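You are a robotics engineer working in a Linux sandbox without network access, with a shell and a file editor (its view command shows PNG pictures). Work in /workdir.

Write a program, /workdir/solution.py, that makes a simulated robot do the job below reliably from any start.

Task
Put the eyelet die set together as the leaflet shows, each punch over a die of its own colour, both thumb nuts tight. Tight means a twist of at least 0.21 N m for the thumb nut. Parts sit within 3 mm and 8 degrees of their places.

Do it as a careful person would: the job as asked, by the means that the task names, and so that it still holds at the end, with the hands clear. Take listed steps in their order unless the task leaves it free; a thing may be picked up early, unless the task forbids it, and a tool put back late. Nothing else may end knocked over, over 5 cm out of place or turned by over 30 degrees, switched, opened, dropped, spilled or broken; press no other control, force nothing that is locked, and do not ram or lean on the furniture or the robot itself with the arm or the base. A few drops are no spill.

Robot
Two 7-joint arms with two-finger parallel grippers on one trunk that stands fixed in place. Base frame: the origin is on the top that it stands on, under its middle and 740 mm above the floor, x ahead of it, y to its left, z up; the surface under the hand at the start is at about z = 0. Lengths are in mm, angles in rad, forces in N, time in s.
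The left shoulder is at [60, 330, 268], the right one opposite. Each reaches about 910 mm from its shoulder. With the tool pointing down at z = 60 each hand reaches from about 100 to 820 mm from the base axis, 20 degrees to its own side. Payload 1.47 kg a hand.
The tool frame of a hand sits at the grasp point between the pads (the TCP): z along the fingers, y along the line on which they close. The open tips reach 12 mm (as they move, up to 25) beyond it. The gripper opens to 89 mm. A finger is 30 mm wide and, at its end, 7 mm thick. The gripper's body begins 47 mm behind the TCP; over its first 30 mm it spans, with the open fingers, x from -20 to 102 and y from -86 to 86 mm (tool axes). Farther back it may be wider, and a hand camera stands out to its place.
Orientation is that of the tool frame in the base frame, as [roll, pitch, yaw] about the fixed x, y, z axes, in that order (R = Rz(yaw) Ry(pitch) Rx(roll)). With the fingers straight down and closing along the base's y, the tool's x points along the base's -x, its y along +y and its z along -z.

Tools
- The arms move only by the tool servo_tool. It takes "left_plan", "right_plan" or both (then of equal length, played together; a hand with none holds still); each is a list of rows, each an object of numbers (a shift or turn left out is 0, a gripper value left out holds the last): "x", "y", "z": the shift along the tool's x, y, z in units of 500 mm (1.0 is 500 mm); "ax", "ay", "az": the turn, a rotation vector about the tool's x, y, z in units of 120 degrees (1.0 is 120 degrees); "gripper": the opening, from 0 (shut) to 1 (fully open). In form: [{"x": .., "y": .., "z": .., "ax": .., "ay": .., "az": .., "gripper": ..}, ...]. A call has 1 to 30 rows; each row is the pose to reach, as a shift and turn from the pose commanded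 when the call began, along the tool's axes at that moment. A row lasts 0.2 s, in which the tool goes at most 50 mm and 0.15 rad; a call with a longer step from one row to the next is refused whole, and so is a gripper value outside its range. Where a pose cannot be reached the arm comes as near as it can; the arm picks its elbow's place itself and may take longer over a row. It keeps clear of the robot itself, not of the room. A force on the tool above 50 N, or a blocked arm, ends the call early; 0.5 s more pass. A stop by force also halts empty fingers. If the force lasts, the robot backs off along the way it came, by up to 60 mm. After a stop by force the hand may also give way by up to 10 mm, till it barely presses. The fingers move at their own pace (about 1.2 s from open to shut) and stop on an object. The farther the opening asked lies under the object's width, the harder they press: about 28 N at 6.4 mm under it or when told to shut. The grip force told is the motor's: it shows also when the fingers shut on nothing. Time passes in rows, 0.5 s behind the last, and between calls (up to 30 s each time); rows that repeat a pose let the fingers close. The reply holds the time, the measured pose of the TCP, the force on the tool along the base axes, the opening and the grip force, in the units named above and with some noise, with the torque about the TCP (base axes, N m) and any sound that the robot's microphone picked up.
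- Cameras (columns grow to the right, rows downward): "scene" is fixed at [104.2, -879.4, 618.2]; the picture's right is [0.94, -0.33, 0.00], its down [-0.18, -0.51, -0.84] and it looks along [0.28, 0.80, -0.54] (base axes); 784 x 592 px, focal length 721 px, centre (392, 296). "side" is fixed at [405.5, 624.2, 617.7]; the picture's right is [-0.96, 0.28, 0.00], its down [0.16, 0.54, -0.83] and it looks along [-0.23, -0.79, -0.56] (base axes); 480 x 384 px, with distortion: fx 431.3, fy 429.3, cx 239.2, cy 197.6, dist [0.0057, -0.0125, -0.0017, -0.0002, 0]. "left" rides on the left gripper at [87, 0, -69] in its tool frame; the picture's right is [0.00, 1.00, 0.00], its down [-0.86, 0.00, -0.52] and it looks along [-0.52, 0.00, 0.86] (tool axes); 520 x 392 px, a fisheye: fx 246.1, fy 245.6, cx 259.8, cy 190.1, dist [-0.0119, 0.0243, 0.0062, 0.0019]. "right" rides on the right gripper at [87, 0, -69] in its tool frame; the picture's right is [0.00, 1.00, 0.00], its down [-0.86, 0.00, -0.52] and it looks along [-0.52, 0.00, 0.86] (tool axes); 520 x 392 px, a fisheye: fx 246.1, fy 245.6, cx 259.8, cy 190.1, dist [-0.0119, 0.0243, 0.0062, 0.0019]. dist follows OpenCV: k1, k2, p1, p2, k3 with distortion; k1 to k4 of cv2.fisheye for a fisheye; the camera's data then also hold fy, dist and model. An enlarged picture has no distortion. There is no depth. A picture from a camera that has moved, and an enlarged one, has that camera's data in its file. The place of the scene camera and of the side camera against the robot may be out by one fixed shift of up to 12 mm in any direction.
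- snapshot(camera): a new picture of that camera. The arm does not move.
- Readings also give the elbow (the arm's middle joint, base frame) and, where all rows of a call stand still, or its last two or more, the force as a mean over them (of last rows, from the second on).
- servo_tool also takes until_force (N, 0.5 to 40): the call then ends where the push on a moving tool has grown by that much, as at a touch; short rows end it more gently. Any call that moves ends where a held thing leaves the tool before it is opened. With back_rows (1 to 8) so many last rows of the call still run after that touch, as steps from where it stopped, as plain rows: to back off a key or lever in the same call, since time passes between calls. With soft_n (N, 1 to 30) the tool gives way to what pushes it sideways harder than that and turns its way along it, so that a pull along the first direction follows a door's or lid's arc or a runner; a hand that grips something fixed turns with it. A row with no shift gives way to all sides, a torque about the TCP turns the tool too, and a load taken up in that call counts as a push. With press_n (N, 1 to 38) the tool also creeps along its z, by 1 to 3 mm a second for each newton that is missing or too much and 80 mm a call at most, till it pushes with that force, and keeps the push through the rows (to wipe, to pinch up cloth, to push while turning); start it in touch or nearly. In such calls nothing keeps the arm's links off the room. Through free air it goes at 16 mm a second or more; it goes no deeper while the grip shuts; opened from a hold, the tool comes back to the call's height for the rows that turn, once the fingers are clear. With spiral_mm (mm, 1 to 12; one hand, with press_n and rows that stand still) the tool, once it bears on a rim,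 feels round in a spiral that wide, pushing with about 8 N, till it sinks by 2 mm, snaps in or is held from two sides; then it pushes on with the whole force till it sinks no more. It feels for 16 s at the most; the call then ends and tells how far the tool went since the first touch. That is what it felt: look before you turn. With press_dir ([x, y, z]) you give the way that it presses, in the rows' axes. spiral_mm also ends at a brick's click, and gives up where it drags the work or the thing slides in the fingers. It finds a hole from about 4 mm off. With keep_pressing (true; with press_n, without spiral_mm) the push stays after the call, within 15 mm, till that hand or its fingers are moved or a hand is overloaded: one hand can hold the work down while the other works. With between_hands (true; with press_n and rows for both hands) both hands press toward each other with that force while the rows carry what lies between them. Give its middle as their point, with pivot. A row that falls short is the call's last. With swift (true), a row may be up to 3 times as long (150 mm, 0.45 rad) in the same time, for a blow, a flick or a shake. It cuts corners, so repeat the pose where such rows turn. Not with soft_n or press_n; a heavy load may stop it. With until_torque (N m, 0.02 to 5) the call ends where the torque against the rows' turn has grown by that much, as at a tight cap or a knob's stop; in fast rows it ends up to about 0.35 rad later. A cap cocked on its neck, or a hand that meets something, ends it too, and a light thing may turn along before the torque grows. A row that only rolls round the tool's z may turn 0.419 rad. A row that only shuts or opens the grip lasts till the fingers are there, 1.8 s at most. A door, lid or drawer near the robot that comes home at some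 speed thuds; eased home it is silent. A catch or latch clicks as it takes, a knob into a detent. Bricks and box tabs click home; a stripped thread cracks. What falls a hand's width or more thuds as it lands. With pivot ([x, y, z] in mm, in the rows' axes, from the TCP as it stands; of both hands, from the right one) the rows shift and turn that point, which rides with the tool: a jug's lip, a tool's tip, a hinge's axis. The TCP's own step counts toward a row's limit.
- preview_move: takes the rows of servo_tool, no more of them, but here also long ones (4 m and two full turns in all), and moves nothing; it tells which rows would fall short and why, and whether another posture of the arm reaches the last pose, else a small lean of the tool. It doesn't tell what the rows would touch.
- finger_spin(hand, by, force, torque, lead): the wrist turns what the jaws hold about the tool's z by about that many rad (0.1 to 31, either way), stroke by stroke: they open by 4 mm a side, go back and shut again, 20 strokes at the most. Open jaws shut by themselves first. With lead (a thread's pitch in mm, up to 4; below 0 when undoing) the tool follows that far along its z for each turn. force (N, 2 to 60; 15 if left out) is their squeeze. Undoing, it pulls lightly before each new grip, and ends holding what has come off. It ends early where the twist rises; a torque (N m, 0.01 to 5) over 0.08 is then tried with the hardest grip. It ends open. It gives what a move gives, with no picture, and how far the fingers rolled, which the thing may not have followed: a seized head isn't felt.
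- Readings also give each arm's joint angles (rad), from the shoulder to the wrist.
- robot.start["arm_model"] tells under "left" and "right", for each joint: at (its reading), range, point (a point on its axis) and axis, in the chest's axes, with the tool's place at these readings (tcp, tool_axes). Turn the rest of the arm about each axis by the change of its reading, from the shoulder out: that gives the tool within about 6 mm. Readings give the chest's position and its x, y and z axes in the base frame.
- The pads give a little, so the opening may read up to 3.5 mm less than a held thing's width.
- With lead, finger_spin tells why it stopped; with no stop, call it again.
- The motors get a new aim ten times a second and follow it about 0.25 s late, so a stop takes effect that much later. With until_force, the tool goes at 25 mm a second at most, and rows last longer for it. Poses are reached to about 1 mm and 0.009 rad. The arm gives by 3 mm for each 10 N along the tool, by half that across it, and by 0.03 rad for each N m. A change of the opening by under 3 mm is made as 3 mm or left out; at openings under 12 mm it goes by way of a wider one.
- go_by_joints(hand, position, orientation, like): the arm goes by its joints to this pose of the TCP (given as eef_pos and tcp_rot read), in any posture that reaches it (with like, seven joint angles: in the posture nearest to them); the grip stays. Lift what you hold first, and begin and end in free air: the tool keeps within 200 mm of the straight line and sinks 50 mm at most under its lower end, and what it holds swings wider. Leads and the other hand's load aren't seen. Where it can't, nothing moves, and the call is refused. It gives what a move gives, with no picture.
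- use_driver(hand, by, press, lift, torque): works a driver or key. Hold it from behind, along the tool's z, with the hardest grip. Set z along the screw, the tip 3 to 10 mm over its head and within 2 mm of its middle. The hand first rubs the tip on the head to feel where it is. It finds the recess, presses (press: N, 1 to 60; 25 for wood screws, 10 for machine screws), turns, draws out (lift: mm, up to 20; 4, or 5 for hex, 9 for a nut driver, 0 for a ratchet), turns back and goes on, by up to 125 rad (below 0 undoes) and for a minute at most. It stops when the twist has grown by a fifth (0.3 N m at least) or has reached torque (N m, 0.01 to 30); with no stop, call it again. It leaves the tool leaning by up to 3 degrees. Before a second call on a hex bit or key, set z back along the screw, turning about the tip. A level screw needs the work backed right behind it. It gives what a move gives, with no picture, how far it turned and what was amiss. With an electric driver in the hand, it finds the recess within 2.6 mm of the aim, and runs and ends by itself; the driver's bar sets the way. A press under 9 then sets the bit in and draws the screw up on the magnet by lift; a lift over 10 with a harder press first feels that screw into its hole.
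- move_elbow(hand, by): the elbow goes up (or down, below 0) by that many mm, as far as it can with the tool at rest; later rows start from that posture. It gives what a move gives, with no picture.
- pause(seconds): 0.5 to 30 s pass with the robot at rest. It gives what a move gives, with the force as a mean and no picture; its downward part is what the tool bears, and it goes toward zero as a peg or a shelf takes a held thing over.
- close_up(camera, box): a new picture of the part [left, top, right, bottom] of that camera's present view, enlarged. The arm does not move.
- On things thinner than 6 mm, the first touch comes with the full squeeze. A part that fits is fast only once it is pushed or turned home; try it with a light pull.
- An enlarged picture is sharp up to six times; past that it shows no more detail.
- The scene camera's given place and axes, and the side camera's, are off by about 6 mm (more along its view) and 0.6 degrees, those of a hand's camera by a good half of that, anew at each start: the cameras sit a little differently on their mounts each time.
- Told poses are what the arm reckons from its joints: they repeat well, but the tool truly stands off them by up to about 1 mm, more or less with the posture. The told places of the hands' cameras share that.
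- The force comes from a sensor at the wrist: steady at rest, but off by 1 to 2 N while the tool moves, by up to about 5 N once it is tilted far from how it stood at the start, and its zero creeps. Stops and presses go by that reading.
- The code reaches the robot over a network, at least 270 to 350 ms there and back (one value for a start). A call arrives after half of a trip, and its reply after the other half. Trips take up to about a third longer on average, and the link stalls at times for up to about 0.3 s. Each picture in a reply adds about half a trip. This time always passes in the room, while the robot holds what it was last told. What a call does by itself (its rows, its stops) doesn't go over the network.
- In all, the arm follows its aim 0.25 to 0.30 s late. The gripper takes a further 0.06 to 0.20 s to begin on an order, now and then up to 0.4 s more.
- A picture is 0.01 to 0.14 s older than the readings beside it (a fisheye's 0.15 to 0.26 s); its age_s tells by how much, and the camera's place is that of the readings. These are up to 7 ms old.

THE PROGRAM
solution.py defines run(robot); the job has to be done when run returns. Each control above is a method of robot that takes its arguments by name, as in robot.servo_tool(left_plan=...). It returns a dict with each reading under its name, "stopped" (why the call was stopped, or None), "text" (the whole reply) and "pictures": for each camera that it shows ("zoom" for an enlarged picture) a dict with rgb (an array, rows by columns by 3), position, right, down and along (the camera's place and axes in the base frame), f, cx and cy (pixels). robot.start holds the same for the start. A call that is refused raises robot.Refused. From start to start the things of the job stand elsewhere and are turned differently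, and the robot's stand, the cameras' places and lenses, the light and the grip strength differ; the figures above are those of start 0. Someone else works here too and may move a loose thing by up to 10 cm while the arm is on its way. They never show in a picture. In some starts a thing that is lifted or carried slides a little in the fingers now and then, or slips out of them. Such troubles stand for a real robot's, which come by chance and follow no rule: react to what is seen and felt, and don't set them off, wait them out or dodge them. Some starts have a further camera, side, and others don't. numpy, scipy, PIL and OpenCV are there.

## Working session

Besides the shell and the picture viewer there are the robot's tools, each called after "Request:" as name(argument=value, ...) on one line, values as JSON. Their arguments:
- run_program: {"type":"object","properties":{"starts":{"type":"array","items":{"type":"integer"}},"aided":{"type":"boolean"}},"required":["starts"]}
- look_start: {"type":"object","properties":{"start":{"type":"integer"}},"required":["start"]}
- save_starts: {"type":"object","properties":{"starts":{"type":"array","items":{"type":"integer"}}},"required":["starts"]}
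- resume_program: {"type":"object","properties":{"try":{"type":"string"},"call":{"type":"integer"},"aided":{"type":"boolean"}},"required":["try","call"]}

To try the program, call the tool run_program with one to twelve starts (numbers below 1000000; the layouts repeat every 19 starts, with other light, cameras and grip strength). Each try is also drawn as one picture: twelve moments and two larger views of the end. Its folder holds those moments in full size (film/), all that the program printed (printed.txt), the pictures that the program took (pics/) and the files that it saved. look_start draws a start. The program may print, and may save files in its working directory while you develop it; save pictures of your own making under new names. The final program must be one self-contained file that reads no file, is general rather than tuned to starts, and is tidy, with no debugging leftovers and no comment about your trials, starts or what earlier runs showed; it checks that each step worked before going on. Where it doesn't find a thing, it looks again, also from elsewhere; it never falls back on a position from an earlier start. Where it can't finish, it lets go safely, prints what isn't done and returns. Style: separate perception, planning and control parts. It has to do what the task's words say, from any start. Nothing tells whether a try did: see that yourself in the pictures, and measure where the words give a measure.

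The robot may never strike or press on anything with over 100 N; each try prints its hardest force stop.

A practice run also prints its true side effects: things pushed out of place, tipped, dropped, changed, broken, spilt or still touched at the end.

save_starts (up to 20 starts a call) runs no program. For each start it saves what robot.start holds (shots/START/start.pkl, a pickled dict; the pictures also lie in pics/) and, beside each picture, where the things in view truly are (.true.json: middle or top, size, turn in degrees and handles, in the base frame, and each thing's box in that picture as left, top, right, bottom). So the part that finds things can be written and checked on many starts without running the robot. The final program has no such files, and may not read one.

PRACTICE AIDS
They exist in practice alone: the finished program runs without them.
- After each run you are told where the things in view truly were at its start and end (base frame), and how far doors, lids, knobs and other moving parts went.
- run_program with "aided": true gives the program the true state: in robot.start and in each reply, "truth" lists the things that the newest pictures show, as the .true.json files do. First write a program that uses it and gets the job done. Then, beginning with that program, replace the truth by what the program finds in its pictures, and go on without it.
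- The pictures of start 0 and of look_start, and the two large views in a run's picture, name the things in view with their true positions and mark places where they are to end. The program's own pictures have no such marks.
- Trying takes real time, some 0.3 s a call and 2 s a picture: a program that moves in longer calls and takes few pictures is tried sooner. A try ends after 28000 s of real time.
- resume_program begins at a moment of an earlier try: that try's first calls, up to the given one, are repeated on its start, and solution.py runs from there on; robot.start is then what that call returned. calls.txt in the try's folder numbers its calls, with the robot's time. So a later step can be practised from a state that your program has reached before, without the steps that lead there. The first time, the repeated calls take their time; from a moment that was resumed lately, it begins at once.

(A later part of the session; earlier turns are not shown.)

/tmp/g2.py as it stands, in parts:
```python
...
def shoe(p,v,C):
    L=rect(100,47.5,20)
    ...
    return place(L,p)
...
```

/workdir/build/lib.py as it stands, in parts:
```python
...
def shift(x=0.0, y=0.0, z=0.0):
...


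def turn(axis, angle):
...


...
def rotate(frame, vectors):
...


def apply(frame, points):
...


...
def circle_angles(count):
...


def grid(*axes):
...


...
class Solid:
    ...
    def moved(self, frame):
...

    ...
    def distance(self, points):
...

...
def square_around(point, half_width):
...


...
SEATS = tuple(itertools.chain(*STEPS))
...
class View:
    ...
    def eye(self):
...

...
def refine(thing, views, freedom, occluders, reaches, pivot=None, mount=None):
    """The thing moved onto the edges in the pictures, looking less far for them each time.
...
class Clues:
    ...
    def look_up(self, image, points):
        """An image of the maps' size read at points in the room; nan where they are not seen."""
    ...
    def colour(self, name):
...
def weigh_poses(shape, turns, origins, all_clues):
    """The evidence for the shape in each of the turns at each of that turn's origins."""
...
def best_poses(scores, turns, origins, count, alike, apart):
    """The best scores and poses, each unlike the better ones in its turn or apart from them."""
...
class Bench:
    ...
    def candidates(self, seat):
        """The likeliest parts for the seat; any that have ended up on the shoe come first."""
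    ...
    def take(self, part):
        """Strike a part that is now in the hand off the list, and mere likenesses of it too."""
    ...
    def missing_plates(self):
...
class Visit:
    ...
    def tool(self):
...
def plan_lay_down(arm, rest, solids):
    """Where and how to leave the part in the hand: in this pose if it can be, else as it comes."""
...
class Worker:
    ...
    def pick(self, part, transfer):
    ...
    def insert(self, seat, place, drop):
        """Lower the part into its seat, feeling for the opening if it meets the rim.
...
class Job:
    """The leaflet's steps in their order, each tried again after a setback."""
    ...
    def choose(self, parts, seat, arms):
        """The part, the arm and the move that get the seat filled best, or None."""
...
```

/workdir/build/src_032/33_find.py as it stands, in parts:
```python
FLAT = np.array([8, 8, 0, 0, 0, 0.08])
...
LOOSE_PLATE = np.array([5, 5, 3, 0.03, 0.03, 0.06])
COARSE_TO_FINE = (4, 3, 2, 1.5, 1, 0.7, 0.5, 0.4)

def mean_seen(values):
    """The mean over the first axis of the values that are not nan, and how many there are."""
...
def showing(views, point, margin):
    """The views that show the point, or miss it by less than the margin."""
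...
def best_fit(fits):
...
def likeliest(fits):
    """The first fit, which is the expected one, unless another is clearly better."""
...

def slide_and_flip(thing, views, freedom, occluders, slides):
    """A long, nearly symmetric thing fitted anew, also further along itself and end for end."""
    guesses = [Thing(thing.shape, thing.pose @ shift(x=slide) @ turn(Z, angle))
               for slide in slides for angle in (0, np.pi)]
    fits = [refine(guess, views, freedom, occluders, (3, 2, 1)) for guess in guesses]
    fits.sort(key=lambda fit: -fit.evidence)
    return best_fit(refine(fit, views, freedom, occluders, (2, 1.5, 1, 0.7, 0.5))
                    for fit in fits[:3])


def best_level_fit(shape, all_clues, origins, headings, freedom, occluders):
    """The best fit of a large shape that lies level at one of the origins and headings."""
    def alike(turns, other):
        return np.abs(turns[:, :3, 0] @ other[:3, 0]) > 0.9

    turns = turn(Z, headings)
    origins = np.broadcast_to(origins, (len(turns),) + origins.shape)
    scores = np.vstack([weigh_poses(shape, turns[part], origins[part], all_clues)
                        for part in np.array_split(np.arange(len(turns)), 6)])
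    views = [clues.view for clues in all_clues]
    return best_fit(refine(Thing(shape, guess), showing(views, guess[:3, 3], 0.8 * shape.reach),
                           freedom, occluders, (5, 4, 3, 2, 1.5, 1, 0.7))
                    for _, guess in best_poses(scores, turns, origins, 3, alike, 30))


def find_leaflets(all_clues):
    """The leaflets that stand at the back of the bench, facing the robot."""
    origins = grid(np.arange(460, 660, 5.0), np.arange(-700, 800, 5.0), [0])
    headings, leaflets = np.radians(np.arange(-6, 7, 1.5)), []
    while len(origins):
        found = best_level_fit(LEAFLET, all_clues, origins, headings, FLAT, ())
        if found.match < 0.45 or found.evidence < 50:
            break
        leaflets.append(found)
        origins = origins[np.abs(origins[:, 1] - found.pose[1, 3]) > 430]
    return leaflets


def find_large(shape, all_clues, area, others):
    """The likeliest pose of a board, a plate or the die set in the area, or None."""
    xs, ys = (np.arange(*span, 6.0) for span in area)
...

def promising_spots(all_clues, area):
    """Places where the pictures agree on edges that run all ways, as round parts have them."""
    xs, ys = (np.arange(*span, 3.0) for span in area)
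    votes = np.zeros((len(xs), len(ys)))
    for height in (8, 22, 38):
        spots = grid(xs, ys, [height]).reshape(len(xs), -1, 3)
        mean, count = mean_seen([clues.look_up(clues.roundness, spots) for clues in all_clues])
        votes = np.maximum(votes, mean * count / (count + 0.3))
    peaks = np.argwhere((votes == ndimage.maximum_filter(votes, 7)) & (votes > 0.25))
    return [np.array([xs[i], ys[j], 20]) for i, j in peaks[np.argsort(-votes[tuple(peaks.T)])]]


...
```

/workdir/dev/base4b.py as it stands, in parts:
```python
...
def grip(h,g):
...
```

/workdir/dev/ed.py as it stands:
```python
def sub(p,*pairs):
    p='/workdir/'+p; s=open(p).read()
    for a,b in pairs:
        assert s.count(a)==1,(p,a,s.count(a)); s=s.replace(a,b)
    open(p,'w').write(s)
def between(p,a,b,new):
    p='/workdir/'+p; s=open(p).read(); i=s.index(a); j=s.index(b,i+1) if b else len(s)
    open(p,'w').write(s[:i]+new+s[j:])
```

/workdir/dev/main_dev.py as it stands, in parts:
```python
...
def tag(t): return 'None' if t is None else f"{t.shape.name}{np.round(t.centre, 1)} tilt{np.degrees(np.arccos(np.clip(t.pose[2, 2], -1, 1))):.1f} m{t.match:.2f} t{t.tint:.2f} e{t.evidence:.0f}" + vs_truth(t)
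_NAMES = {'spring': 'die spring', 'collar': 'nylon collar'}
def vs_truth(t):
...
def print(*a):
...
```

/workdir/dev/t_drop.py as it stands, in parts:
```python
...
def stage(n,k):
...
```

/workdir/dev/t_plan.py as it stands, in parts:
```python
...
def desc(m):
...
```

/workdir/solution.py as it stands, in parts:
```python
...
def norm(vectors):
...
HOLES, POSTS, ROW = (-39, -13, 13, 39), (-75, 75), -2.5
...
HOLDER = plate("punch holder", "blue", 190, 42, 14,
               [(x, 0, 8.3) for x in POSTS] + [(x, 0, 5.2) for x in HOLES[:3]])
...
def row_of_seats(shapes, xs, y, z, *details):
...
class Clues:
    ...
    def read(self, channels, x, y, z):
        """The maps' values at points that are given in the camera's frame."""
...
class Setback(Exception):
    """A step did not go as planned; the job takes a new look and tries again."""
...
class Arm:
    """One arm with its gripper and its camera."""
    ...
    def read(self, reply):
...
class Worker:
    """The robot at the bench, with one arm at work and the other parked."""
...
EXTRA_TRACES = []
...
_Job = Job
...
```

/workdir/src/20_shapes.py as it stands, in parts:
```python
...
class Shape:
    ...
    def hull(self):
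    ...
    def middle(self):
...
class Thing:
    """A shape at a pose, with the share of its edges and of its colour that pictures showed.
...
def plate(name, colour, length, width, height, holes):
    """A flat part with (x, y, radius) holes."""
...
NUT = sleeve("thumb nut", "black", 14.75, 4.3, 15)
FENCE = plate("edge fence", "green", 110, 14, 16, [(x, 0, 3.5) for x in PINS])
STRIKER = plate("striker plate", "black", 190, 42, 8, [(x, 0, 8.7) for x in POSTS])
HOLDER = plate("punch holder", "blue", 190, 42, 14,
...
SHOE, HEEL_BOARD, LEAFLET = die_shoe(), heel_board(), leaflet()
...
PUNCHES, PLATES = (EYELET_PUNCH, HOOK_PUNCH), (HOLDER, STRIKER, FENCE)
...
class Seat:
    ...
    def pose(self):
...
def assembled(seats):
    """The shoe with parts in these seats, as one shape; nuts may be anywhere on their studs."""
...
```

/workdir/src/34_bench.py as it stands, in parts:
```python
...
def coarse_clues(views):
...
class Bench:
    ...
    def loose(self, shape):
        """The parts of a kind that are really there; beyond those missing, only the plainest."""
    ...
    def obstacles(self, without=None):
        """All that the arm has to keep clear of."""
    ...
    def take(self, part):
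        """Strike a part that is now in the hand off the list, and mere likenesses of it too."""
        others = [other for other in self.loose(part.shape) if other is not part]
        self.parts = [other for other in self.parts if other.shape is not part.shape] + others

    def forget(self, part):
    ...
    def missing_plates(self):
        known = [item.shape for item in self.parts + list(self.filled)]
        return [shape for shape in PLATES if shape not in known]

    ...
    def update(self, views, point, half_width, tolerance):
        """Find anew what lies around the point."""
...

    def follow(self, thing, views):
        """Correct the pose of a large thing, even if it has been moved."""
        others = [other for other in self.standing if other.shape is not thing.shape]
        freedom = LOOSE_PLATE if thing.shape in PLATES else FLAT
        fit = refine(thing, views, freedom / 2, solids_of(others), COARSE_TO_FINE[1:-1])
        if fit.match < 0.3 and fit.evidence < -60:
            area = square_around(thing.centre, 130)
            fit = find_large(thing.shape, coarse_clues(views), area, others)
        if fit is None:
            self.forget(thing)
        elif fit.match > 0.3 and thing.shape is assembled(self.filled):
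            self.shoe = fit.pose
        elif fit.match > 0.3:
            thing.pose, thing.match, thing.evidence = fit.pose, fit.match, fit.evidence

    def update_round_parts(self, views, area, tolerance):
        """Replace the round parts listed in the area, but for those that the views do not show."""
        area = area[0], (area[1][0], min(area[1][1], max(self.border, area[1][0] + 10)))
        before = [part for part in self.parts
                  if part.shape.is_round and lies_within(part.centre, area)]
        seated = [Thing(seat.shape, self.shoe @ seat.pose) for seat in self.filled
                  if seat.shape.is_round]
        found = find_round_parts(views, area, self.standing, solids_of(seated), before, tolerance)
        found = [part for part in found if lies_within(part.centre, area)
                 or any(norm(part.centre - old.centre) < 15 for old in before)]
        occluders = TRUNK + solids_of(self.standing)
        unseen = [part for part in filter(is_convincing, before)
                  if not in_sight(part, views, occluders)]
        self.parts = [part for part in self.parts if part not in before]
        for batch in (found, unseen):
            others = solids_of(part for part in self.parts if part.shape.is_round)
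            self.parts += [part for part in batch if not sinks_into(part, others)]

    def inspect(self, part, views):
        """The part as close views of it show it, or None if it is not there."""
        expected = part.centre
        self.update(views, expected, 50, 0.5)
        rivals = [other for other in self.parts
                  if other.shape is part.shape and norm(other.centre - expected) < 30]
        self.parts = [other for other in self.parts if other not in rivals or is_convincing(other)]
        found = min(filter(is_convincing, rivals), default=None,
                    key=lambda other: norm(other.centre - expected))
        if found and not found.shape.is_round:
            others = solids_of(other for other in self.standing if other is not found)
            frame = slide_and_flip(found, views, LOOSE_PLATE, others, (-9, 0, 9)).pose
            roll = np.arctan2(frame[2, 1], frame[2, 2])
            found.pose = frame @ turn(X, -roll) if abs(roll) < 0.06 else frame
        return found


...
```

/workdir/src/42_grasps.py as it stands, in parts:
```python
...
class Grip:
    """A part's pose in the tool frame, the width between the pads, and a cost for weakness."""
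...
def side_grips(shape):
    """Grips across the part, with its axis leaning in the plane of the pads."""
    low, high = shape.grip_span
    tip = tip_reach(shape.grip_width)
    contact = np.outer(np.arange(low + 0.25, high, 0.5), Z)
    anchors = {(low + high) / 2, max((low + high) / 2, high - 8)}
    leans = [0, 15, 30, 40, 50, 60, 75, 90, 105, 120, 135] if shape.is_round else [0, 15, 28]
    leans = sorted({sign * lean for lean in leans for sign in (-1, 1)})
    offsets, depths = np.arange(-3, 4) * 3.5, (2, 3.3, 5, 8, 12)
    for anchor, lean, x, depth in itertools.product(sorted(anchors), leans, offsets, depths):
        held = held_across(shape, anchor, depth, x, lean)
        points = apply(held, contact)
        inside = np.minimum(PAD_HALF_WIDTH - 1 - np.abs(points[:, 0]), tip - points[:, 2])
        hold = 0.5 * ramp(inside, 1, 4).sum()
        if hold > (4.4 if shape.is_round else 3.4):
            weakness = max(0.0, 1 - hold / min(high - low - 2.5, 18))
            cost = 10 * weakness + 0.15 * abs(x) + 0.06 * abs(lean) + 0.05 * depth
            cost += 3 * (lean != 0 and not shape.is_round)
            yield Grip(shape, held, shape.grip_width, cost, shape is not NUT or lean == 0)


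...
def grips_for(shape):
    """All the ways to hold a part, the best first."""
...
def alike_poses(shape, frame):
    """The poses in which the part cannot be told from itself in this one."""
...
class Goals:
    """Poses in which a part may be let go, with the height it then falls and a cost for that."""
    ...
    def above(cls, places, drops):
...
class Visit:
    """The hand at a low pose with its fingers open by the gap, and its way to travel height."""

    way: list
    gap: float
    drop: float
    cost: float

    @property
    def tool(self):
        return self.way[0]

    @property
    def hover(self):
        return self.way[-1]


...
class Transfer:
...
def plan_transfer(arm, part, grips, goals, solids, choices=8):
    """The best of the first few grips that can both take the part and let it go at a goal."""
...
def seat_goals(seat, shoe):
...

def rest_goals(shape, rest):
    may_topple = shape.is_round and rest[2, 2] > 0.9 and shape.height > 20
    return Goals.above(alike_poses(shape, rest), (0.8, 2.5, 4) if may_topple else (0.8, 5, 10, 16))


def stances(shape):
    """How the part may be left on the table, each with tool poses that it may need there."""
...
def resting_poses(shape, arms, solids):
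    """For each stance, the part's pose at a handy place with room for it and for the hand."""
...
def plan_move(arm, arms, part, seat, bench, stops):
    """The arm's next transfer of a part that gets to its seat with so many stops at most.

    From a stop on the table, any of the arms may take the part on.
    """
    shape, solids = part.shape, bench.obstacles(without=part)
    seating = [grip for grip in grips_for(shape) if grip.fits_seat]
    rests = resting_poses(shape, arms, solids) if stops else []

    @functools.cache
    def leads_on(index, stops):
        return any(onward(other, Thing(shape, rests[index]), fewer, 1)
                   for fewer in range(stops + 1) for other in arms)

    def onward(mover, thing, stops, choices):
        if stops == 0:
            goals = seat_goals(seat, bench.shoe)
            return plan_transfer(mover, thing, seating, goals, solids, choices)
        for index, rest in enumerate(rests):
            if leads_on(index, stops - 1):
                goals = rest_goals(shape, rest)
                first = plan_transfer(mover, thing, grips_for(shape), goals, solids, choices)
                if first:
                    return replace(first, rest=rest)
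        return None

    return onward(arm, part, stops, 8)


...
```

View /workdir/view/m.png

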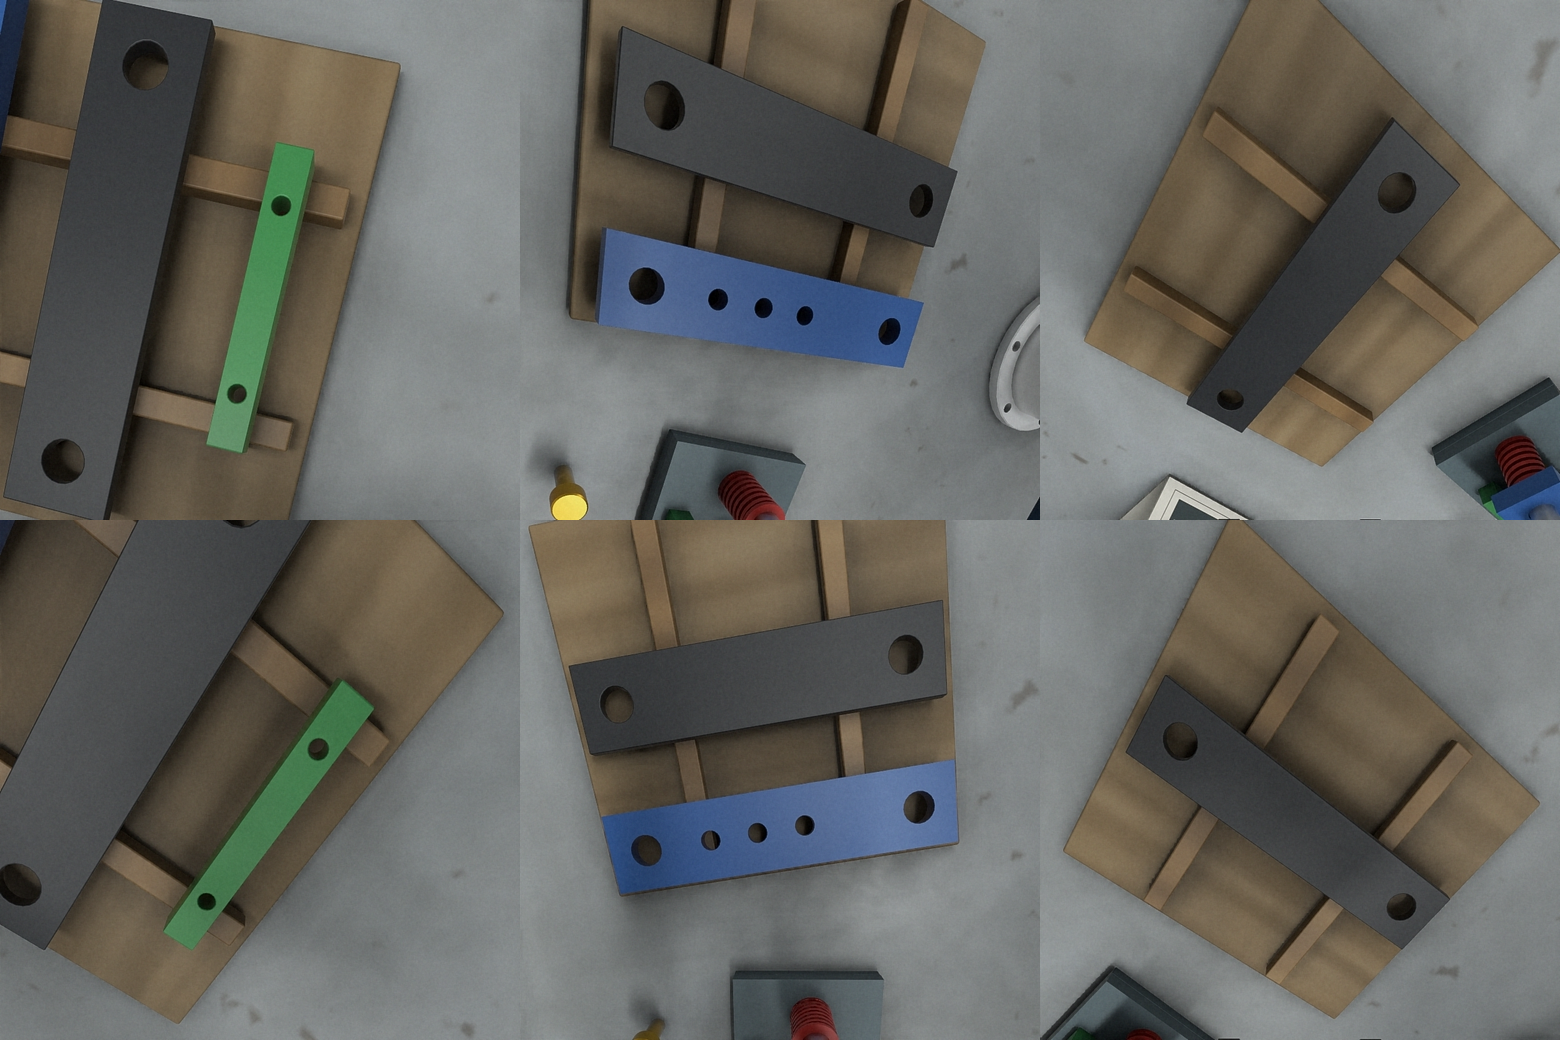

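```bash
cd /workdir; grep -n "PLATES\|\.shape is \|shape in " src/*.py | cut -c1-150; ls dev | tr '\n' ' '; cat dev/t_large.py 2>/dev/null | head -40; cat dev/build.py; cat dev/trace.py | head -60
```

```text
src/20_shapes.py:235:PUNCHES, PLATES = (EYELET_PUNCH, HOOK_PUNCH), (HOLDER, STRIKER, FENCE)
src/32_search.py:86:    """The evidence for the shape in each of the turns at each of that turn's origins."""
src/33_find.py:79:    if shape in PLATES:
src/33_find.py:113:    for shape in ROUND_PARTS:
src/33_find.py:128:        repeated = any(other.shape is guess.shape and np.abs(other.pose - guess.pose).max() < 0.1
src/33_find.py:160:    walls = TRUNK + solids_of(thing for thing in standing if thing.shape is LEAFLET)
src/33_find.py:161:    heels = solids_of(thing for thing in standing if thing.shape is HEEL_BOARD)
src/33_find.py:179:            if part.shape is SPRING:  # its coils are easily taken for its ends
src/34_bench.py:43:        heels = [board.centre[1] + 95 for board in self.boards if board.shape is HEEL_BOARD]
src/34_bench.py:47:        return sorted((part for part in self.parts if part.shape is shape), key=credit)[::-1]
src/34_bench.py:51:        missing = (sum(seat.shape is shape for seat in SEATS)
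src/34_bench.py:52:                   - sum(seat.shape is shape for seat in self.filled))
src/34_bench.py:58:        things = self.standing + [part for shape in ROUND_PARTS for part in self.loose(shape)]
src/34_bench.py:60:                           if thing is not without and thing.shape is not LEAFLET)
src/34_bench.py:75:        self.parts = [other for other in self.parts if other.shape is not part.shape] + others
src/34_bench.py:101:        for shape in (TOOL_BOARD, HEEL_BOARD, *self.missing_plates(), RACK):
src/34_bench.py:106:        return [shape for shape in PLATES if shape not in known]
src/34_bench.py:111:            (self.parts if shape in PLATES else self.boards).append(found)
src/34_bench.py:117:            if thing.shape is not LEAFLET and near_solids(thing.solids, point, half_width):
src/34_bench.py:119:        for shape in self.missing_plates():
src/34_bench.py:125:        others = [other for other in self.standing if other.shape is not thing.shape]
src/34_bench.py:126:        freedom = LOOSE_PLATE if thing.shape in PLATES else FLAT
src/34_bench.py:133:        elif fit.match > 0.3 and thing.shape is assembled(self.filled):
src/34_bench.py:161:                  if other.shape is part.shape and norm(other.centre - expected) < 30]
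src/42_grasps.py:79:    if shape in PUNCHES:
src/42_grasps.py:223:    if seat.shape is NUT:
src/42_grasps.py:246:    if shape in (COLLAR, NUT):
src/42_grasps.py:251:    return lying if shape in PUNCHES else upright + lying
src/51_skills.py:111:        if arm.grip and arm.grip.shape in (HOLDER, STRIKER):
src/51_skills.py:276:        if seat.shape is NUT:
src/60_job.py:144:            elif seat.shape is NUT and seat not in self.tight:
base4.py base4b.py build.py calls.py data.py e1.py e2.py e3.py e4.py e5.py ed.py exp0.py exp_nut.py fake.py kin0.py lg.sh lib0.py main_close.py main_dev.py main_survey.py meas.py mont.py par.sh rec.py smoke.py t_a.py t_against.py t_blend.py t_calib.py t_close.py t_col.py t_dieset.py t_dims.py t_drop.py t_elbow.py t_elbow2.py t_empty.py t_ins.py t_large.py t_mem.py t_mosaic.py t_nut.py t_plan.py t_shank.py t_sight.py t_small.py t_why.py tr.py trace.py v1.py v_bench.py v_close.py from data import *
import time
AREA=((20,640),(-660,480)); out={}
for n in map(int,sys.argv[1:]):
    d,V=calibrated(n); V=[v for v in V if v.tag=='survey']; t0=time.time()
    C=[S.Clues(v,3,screens=S.TRUNK) for v in V]; t1=time.time(); row=[]
    things=S.find_leaflets(C); t2=time.time()
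    for sh in (S.SHOE,S.TOOL_BOARD,S.HEEL_BOARD,*S.PLATES,S.RACK): things.append(S.find_large(sh,C,AREA,things))
    for t in things:
        tr=truth(d,t.shape.name); e=S.inverse(flat(tr[0]))@t.pose if tr else t.pose
        if t.shape is S.LEAFLET or (tr and S.norm(e[:3,3])>3.5) or t.match<.42 or (t.shape in (S.SHOE,S.HOLDER) and e[0,0]<0):
            row.append(f"{t.shape.name[:5]} {t.match:.2f}/{t.tint:.2f}/{t.evidence:.0f} {e[0,3]:.0f},{e[1,3]:.0f},{e[2,3]:.0f},{np.degrees(np.arctan2(e[1,0],e[0,0])):.0f}")
    print(n,f'{t2-t1:.1f}s {time.time()-t2:.1f}s',' | '.join(row),flush=True)
    out[n]=[(t.shape.name,t.pose) for t in things]
    pickle.dump(out[n],open(f'/workdir/build/large{n}.pkl','wb'))
"""build.py lib | build.py final | build.py dev [stop=N] [limit=T] [resume=RUNFOLDER:CALL]"""
import sys,glob,pickle,zlib,base64
parts=[open(f).read().strip('\n') for f in sorted(glob.glob('/workdir/src/*.py'))]
lib='\n\n\n'.join(parts)+'\n'
open('/workdir/build/lib.py','w').write(lib+open('/workdir/dev/trace.py').read())
mode=sys.argv[1]; opt=dict(a.split('=') for a in sys.argv[2:])
if mode=='lib': sys.exit()
out=lib
if mode=='dev':
    blob=None
    if 'resume' in opt:
        f,n=opt['resume'].split(':'); d=pickle.load(open(f'/workdir/runs/{f}/rec.pkl','rb'))
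        p=[p for p in d['points'] if p[0]<=int(n)][-1]; print('resume at call',p[0],'t',p[1])
        st={k:v for k,v in d['start'].items() if k not in('truth','text')}
        blob=base64.b64encode(zlib.compress(pickle.dumps(dict(start=st,n=p[0],state=p[2])))).decode()
    out+='\n\n'+open('/workdir/dev/trace.py').read()+open('/workdir/dev/main_dev.py').read()
    out+=f"STOP_AFTER={opt.get('stop')}\nTIME_LIMIT={opt.get('limit',4000)}\nRESUME={blob!r}\nMAX_SETBACKS={opt.get('setbacks',12)}\n"
open('/workdir/solution.py','w').write(out)
compile(out,'solution.py','exec')
print(len(out.splitlines()),'lines')
# ---- development only: logging, tracing, checkpoints ----
import pickle, time, traceback, base64, zlib, types
np.set_printoptions(suppress=True, precision=2, linewidth=200)
_SHAPES = {s.name: s for s in (*ROUND_PARTS, *PLATES, SHOE, HEEL_BOARD, LEAFLET, RACK, TOOL_BOARD)}
_ASM = {}
_assembled = assembled
def assembled(seats):
    s = _assembled(seats); _ASM[id(s)] = seats; return s
def enc(o):
    if isinstance(o, Shape): return ('@asm', enc(_ASM[id(o)])) if id(o) in _ASM else ('@shape', o.name)
    if isinstance(o, Seat): return ('@seat', o.shape.name, o.place, o.entry, o.drops)
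    if isinstance(o, Thing): return ('@thing', enc(o.shape), o.pose.copy(), o.match, o.tint, o.evidence)
    if isinstance(o, Solid): return ('@solid', o.frame, o.half, o.radius, o.floor)
    if isinstance(o, View): return ('@view', o.index, o.side, o.tool, enc(o.lens), o.focal, o.centre, o.scale)
    if isinstance(o, Camera): return ('@cam', o.mount.copy(), o.grey, o.is_calibrated)
    if isinstance(o, Bench): return ('@bench', enc(o.leaflets), enc(o.boards), enc(o.parts), None if o.shoe is None else o.shoe.copy(), enc(o.filled))
    if isinstance(o, Grip): return ('@grip', enc(o.shape), o.held, o.width, o.cost, o.fits_seat)
    if isinstance(o, Arm): return ('@arm', o.side, o.pose, o.joints, o.gap, enc(o.grip), list(o.troubles), enc(o.camera))
    if isinstance(o, Visit): return ('@visit', o.way, o.gap, o.drop, o.cost)
    if isinstance(o, Transfer): return ('@transfer', enc(o.grip), enc(o.pick), o.cost, o.rest)
    if isinstance(o, np.ndarray): return o.copy()
    if isinstance(o, (list, tuple)): return type(o)(enc(x) for x in o)
    if isinstance(o, dict): return {k: enc(v) for k, v in o.items()}
    if isinstance(o, (int, float, str, bool, type(None), np.generic)): return o
    return ('@other', type(o).__name__)
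def dec(o, ctx=None):
    d = lambda x: dec(x, ctx)
    if isinstance(o, tuple) and o and isinstance(o[0], str) and o[0][:1] == '@':
        k, a = o[0], o[1:]
        if k == '@asm': return assembled(d(a[0]))
        if k == '@shape': return _SHAPES[a[0]]
        if k == '@seat':
            same = [s for s in itertools.chain(*STEPS) if s.shape.name == a[0] and tuple(s.place) == tuple(a[1])]
            return same[0] if same else Seat(_SHAPES[a[0]], *a[1:])
        if k == '@thing': return Thing(d(a[0]), a[1].copy(), *a[2:])
        if k == '@solid': return Solid(*a)
        if k == '@cam': return Camera(a[0].copy(), *a[1:])
        if k == '@view':
            v = View.__new__(View); v.index, v.side, v.tool, v.lens, v.focal, v.centre, v.scale = a[0], a[1], a[2], d(a[3]), *a[4:]
            v.image = v.rgb = ctx.image(v.index); v.size = np.array(v.image.shape[1::-1]); return v
        if k == '@bench':
            b = Bench(); b.leaflets, b.boards, b.parts, b.shoe, b.filled = d(a[0]), d(a[1]), d(a[2]), a[3], d(a[4]); return b
        if k == '@grip': return Grip(d(a[0]), *a[1:])
        if k == '@arm':
            r = Arm.__new__(Arm); r.side, r.pose, r.joints, r.gap, r.grip, r.troubles, r.camera = *a[:4], d(a[4]), list(a[5]), d(a[6])
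            r.kinematics = Kinematics(ctx.start, r.side); return r
        if k == '@visit': return Visit(*a)
        if k == '@transfer': return Transfer(d(a[0]), d(a[1]), *a[2:])
        return None
    if isinstance(o, (list, tuple)): return type(o)(d(x) for x in o)
    if isinstance(o, dict): return {k: d(v) for k, v in o.items()}
    return o
```

```bash
cd /workdir; cp -r src /tmp/src_037; cat > /tmp/e.py <<'EOF'
import sys; sys.path.insert(0,'/workdir/dev')
from ed import *
sub('src/20_shapes.py',
('''STRIKER = plate(''','''TOPPLED_FENCE = plate("toppled fence", "green", 110, 16, 14, [])
STRIKER = plate('''),
('''    @property
    def centre(self):
        return apply(self.pose, self.shape.middle)
''','''    @property
    def kind(self):
        return FENCE if self.shape is TOPPLED_FENCE else self.shape

    @property
    def centre(self):
        return apply(self.pose, self.shape.middle)
'''))
sub('src/33_find.py',
('''COARSE_TO_FINE =''','''TUMBLED = np.array([6, 6, 12, 0.25, 0.25, 0.06])
COARSE_TO_FINE ='''))
between('src/33_find.py','def slide_and_flip(','def promising_spots','''def slide_and_flip(thing, views, freedom, occluders, slides):
    """A long, nearly symmetric thing fitted anew, also further along itself and end for end."""
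    finals = []
    for shape in (FENCE, TOPPLED_FENCE) if thing.kind is FENCE else [thing.shape]:
        guesses = [Thing(shape, thing.pose @ shift(x=slide) @ turn(Z, angle))
                   for slide in slides for angle in (0, np.pi)]
        fits = [refine(guess, views, freedom, occluders, (3, 2, 1)) for guess in guesses]
        fits.sort(key=lambda fit: -fit.evidence)
        finals.append(best_fit(refine(fit, views, freedom, occluders, (2, 1.5, 1, 0.7, 0.5))
                               for fit in fits[:3]))
    return best_fit(finals)


def likely_poses(shape, all_clues, turns, origins, count):
    """The best few unlike poses of a large shape in any of the turns at any of the origins."""
    def alike(turns, other):
        return np.abs(turns[:, :3, 0] @ other[:3, 0]) > 0.9

    origins = np.broadcast_to(origins, (len(turns),) + origins.shape[-2:])
    scores = np.vstack([weigh_poses(shape, turns[first:first + 12], origins[first:first + 12],
                                    all_clues) for first in range(0, len(turns), 12)])
    return [guess for _, guess in best_poses(scores, turns, origins, count, alike, 30)]


def best_rough_fit(shape, all_clues, guesses, freedom, occluders):
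    views = [clues.view for clues in all_clues]
    return best_fit(refine(Thing(shape, guess), showing(views, guess[:3, 3], 0.8 * shape.reach),
                           freedom, occluders, (5, 4, 3, 2, 1.5, 1, 0.7)) for guess in guesses)


def find_leaflets(all_clues):
    """The leaflets that stand at the back of the bench, facing the robot."""
    origins = grid(np.arange(460, 660, 5.0), np.arange(-700, 800, 5.0), [0])
    turns, leaflets = turn(Z, np.radians(np.arange(-6, 7, 1.5))), []
    while len(origins):
        guesses = likely_poses(LEAFLET, all_clues, turns, origins, 3)
        found = best_rough_fit(LEAFLET, all_clues, guesses, FLAT, ())
        if found.match < 0.45 or found.evidence < 50:
            break
        leaflets.append(found)
        origins = origins[np.abs(origins[:, 1] - found.pose[1, 3]) > 430]
    return leaflets


def coloured_spots(shape, all_clues, area, height, others, count):
    """The places at a height where the pictures show most of the shape's colour."""
    xs, ys = (np.arange(*span, 6.0) for span in area)
    spots = grid(xs, ys, [height])
    cover, _ = mean_seen([clues.look_up(clues.colour(shape.colour), spots.reshape(len(xs), -1, 3))
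                          for clues in all_clues])
    width = min(np.ptp(shape.hull[:, :2], axis=0).min(), 130)
    cover = ndimage.uniform_filter(cover, max(2, round(width / 6))).ravel()
    for solid in solids_of(other for other in others if other.shape.colour == shape.colour):
        cover[solid.distance(spots) < 0.4 * width] = 0
    order = np.argsort(-cover)[:count]
    return spots[order[cover[order] > max(0.35 * cover.max(), 0.1)]]


def level_guesses(shape, all_clues, area, others):
    """Likely poses on the table and, for a plate, on a board or its rails."""
    levels = (0, 10, 21) if shape in PLATES else [0]
    spots = coloured_spots(shape, all_clues, area, 20, others, 2500 // len(levels))
    origins = np.vstack([spots * [1, 1, 0] + level * Z for level in levels])
    if not len(origins):
        return []
    return likely_poses(shape, all_clues, turn(Z, circle_angles(72)), origins, 3)


def tumbled_guesses(shape, all_clues, area, others):
    """Likely poses of a plate that has fallen onto other things, at any height and slant."""
    middles = np.vstack([coloured_spots(shape, all_clues, area, height, others, 250)
                         for height in range(12, 133, 15)])
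    if not len(middles):
        return []
    headings = turn(Z, circle_angles(72))
    turns = np.vstack([headings[:36]] + [headings @ turn(Y, pitch) for pitch in (0.25, 0.5, 0.8)])
    guesses = likely_poses(shape, all_clues, turns, middles - rotate(turns, shape.middle[None]), 4)
    rolls = shift(*shape.middle) @ turn(X, [0, -0.45, 0.45, -0.9, 0.9]) @ shift(*-shape.middle)
    return [guess @ roll for guess in guesses for roll in rolls]


def find_large(shape, all_clues, area, others):
    """The likeliest pose of a board, a plate or the die set in the area, or None."""
    def search(method, spread):
        guesses = method(shape, all_clues, area, others)
        if not guesses:
            return Thing(shape, np.eye(4))
        rough = best_rough_fit(shape, all_clues, guesses, spread, solids_of(others))
        views = showing([clues.view for clues in all_clues], rough.centre, shape.reach)
        return slide_and_flip(rough, views, freedom, solids_of(others), slides)

    freedom, slides = (LOOSE_PLATE, range(-27, 28, 9)) if shape in PLATES else (FLAT, [0])
    best = search(level_guesses, freedom)
    if shape in PLATES and best.match < 0.65:
        best = likeliest([best, search(tumbled_guesses, TUMBLED)])
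    return best if best.match > 0.25 and best.evidence > 50 else None


''')
sub('src/34_bench.py',
('''for part in self.parts if part.shape is shape), key=credit)''','''for part in self.parts if part.kind is shape), key=credit)'''),
('''self.loose(part.shape) if other is not part]''','''self.loose(part.kind) if other is not part]'''),
('''if other.shape is not part.shape] + others''','''if other.kind is not part.kind] + others'''),
('''        known = [item.shape for item in self.parts + list(self.filled)]
''','''        known = [part.kind for part in self.parts] + [seat.shape for seat in self.filled]
'''),
('''if other.shape is part.shape and norm''','''if other.kind is part.kind and norm'''),
('''            frame = slide_and_flip(found, views, LOOSE_PLATE, others, (-9, 0, 9)).pose
            roll = np.arctan2(frame[2, 1], frame[2, 2])
            found.pose = frame @ turn(X, -roll) if abs(roll) < 0.06 else frame
''','''            fit = slide_and_flip(found, views, LOOSE_PLATE, others, (-9, 0, 9))
            roll = np.arctan2(fit.pose[2, 1], fit.pose[2, 2])
            found.shape, found.pose = fit.shape, fit.pose @ turn(X, -roll * (abs(roll) < 0.06))
'''))
between('src/34_bench.py','    def follow(self','    def update_round_parts','''    def follow(self, thing, views):
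        """Correct the pose of a large thing, even if it has been moved."""
        others = [other for other in self.standing if other.shape is not thing.shape]
        freedom = LOOSE_PLATE if thing.kind in PLATES else FLAT
        fit = refine(thing, views, freedom / 2, solids_of(others), COARSE_TO_FINE[1:-1])
        is_gone = fit.match < 0.3 and fit.evidence < -60
        if is_gone or thing.kind in PLATES and fit.match < 0.5:
            found = find_large(thing.kind, coarse_clues(views), square_around(thing.centre, 130),
                               others)
            fit = found if is_gone else likeliest([fit, found or fit])
        if fit is None:
            self.forget(thing)
        elif fit.match > 0.3 and thing.shape is assembled(self.filled):
            self.shoe = fit.pose
        elif fit.match > 0.3:
            vars(thing).update(vars(fit))

''')
sub('src/42_grasps.py',
('''            yield Grip(shape, held, shape.grip_width, cost, shape is not NUT or lean == 0)
''','''            fits_seat = lean == 0 if shape is NUT else shape is not TOPPLED_FENCE
            yield Grip(shape, held, shape.grip_width, cost, fits_seat)
'''),
('''def rest_goals(shape, rest):
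''','''def rest_goals(shape, rest):
    """How to let a part go on the table; a toppled fence is rolled so as to tip onto its foot."""
    if shape is TOPPLED_FENCE:
        rolled = shift(*shape.middle) @ turn(X, 0.9) @ shift(*-shape.middle)
        return Goals.above(alike_poses(shape, rest) @ rolled, range(4, 30, 3))
'''),
('''    shape, solids = part.shape, bench.obstacles(without=part)
    seating = [grip for grip in grips_for(shape) if grip.fits_seat]
    rests = resting_poses(shape, arms, solids) if stops else []
''','''    solids = bench.obstacles(without=part)
    rests = resting_poses(seat.shape, arms, solids) if stops else []
'''),
('''onward(other, Thing(shape, rests[index]), fewer, 1)''','''onward(other, Thing(seat.shape, rests[index]), fewer, 1)'''),
('''        if stops == 0:
            goals = seat_goals(seat, bench.shoe)
            return plan_transfer(mover, thing, seating, goals, solids, choices)
''','''        grips = grips_for(thing.shape)
        if stops == 0:
            seating, goals = [grip for grip in grips if grip.fits_seat], seat_goals(seat, bench.shoe)
            return plan_transfer(mover, thing, seating, goals, solids, choices)
'''),
('''                goals = rest_goals(shape, rest)
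                first = plan_transfer(mover, thing, grips_for(shape), goals, solids, choices)
''','''                goals = rest_goals(thing.shape, rest)
                first = plan_transfer(mover, thing, grips, goals, solids, choices)
'''))
sub('dev/trace.py',('*PLATES, SHOE','*PLATES, TOPPLED_FENCE, SHOE'))
sub('dev/main_dev.py',("'collar': 'nylon collar'}","'collar': 'nylon collar', 'toppled fence': 'edge fence'}"))
EOF
python3 /tmp/e.py; python3 dev/build.py lib; cd dev; mkdir -p /tmp/large_old; cp ../build/large*.pkl /tmp/large_old/; sed -e "s#pickle.dump(out\[n\].*##" t_large.py > t_large2.py; sed -i "s#if t.shape is S.LEAFLET or (tr#if t.shape is S.TOPPLED_FENCE or t.kind in S.PLATES and t.match<.65 or (tr#" t_large2.py; time ./par.sh t_large2.py
```

```text
0 1.9s 23.1s 
1 1.8s 33.9s strik 0.60/1.00/1221 1,0,-1,-1
2 1.9s 21.8s 
3 1.8s 19.9s 
4 1.9s 24.1s 
5 1.8s 47.5s punch 0.63/1.00/1981 -1,-1,1,0 | edge  0.60/1.00/1064 0,-1,-1,0 | plate 0.42/0.89/755 302,-345,0,159
6 1.7s 32.1s strik 0.63/1.00/1315 -2,1,-1,-180
7 1.8s 58.8s punch 0.63/1.00/1857 -1,-1,2,-0 | strik 0.55/1.00/1482 -1,-1,0,180 | edge  0.48/0.98/904 -1,1,1,0
8 2.0s 25.4s 
9 1.8s 37.6s strik 0.63/1.00/1748 1,-0,0,0
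10 1.8s 19.7s 
11 2.1s 23.7s 
12 1.7s 24.6s 
13 1.8s 25.2s 
14 1.8s 34.0s strik 0.64/0.99/1498 1,-0,-0,0
15 1.8s 19.8s 
16 1.7s 34.7s strik 0.58/0.99/1590 -0,0,1,180
17 1.9s 21.9s 
18 2.0s 25.3s 
real	6m2.268s
user	10m51.149s
sys	0m26.302s
```

```bash
cd /workdir; cat > dev/inject.py <<'EOF'
# ---- development only: practise the recovery from fallen plates ----
STEPS = (STEPS[1], STEPS[2], STEPS[3], row_of_seats([STRIKER], [0], ROW, 78, 120.5, 97, (0.3, 3)))
_Job.fasten = lambda job: None
_Job.ATTEMPTS = 16
EXTRA_TRACES.append('find_large')
LEFT = {FENCE: 4, HOLDER: 3, STRIKER: 3}
FALL = dict(at=None)
_send, _pick = Arm.send, Worker.pick
def pick3(w, part, transfer):
    FALL['at'] = None
    if LEFT.get(part.shape) and transfer.rest is None:
        rng = np.random.default_rng(int(R.t * 10) + R.n)
        FALL['at'] = rng.uniform(70, 160 + norm((part.centre - w.bench.shoe[:3, 3])[:2]) + 60 * (part.shape is not FENCE))
    return _pick(w, part, transfer)
def send3(arm, rows, gap=None, **options):
    if FALL['at'] is not None and arm.grip and arm.grip.shape in LEFT and gap is None and not options:
        xyz = 500 * np.array([[0, 0, 0]] + [[row.get(k, 0) for k in 'xyz'] for row in rows])
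        gone = np.cumsum(norm(np.diff(xyz, axis=0)))
        if gone[-1] > FALL['at']:
            k = max(0, int(np.argmax(gone > FALL['at'])) - 2); FALL['at'] = None; LEFT[arm.grip.shape] -= 1
            rows = rows[:k + 4]; rows[k]['gripper'] = 0.9
            _send(arm, rows + [rows[-1]] * 2)
            raise Setback(f'practice fall, it left the tool at {arm.pose[:3, 3]}')
        FALL['at'] -= gone[-1]
    return _send(arm, rows, gap, **options)
Arm.send, Worker.pick = send3, pick3
EOF
python3 - <<'EOF'
import sys; sys.path.insert(0,'/workdir/dev')
from ed import *
sub('dev/build.py',("open('/workdir/solution.py','w').write(out)","    if 'extra' in opt: out+=open('/workdir/dev/'+opt['extra']).read()\nopen('/workdir/solution.py','w').write(out)"))
EOF
python3 dev/build.py dev setbacks=40 limit=1700 extra=inject.py; cat dev/smoke.py | head -20
```

```text
2866 lines
import sys; sys.path[:0]=['/workdir','/workdir/dev']
import solution as S, fake
S.Job.ATTEMPTS=1
S.run(fake.Fake(0,S))
```

```bash
cd /workdir/dev; cat > t_topple.py <<'EOF'
from t_drop import *
for n in (0,3):
    B,arms=stage(n,4); seat=S.SEATS[4]; f=B.candidates(seat)[0]; f.shape=S.TOPPLED_FENCE
    J=S.Job.__new__(S.Job); J.bench=B; J.worker=types.SimpleNamespace(arms=arms,arm=arms[0]); t0=time.time()
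    print(B.candidates(seat)[0].shape.name,B.missing_plates())
    p,a,m=J.choose([f],seat,arms) or (f,None,None); print((a.side+' '+desc(m)) if m else 'NONE',time.time()-t0)
    if m:
        a.grip=m.grip; a.pose=m.pick.hover; B.take(f)
        rest,v=S.plan_lay_down(a,m.rest,B.obstacles()); print(v.drop,v.gap,v.tool[:3,2],m.grip.held[:3,3],S.apply(v.tool@m.grip.held,f.shape.middle))
EOF
python3 t_topple.py
```

```text
toppled fence []
right c10 lean-0 g0 p1 way2 gap+14 REST tilt0 29.422481775283813
16 23 [-0.   -0.78 -0.62] [ 0.    0.   23.99] [230. -64.  23.]
toppled fence []
right c13 lean-0 g1 p1 way2 gap+14 REST tilt0 32.59323263168335
16 23 [ 0.78 -0.   -0.62] [ 3.5   0.   23.99] [454. 128.  23.]
```

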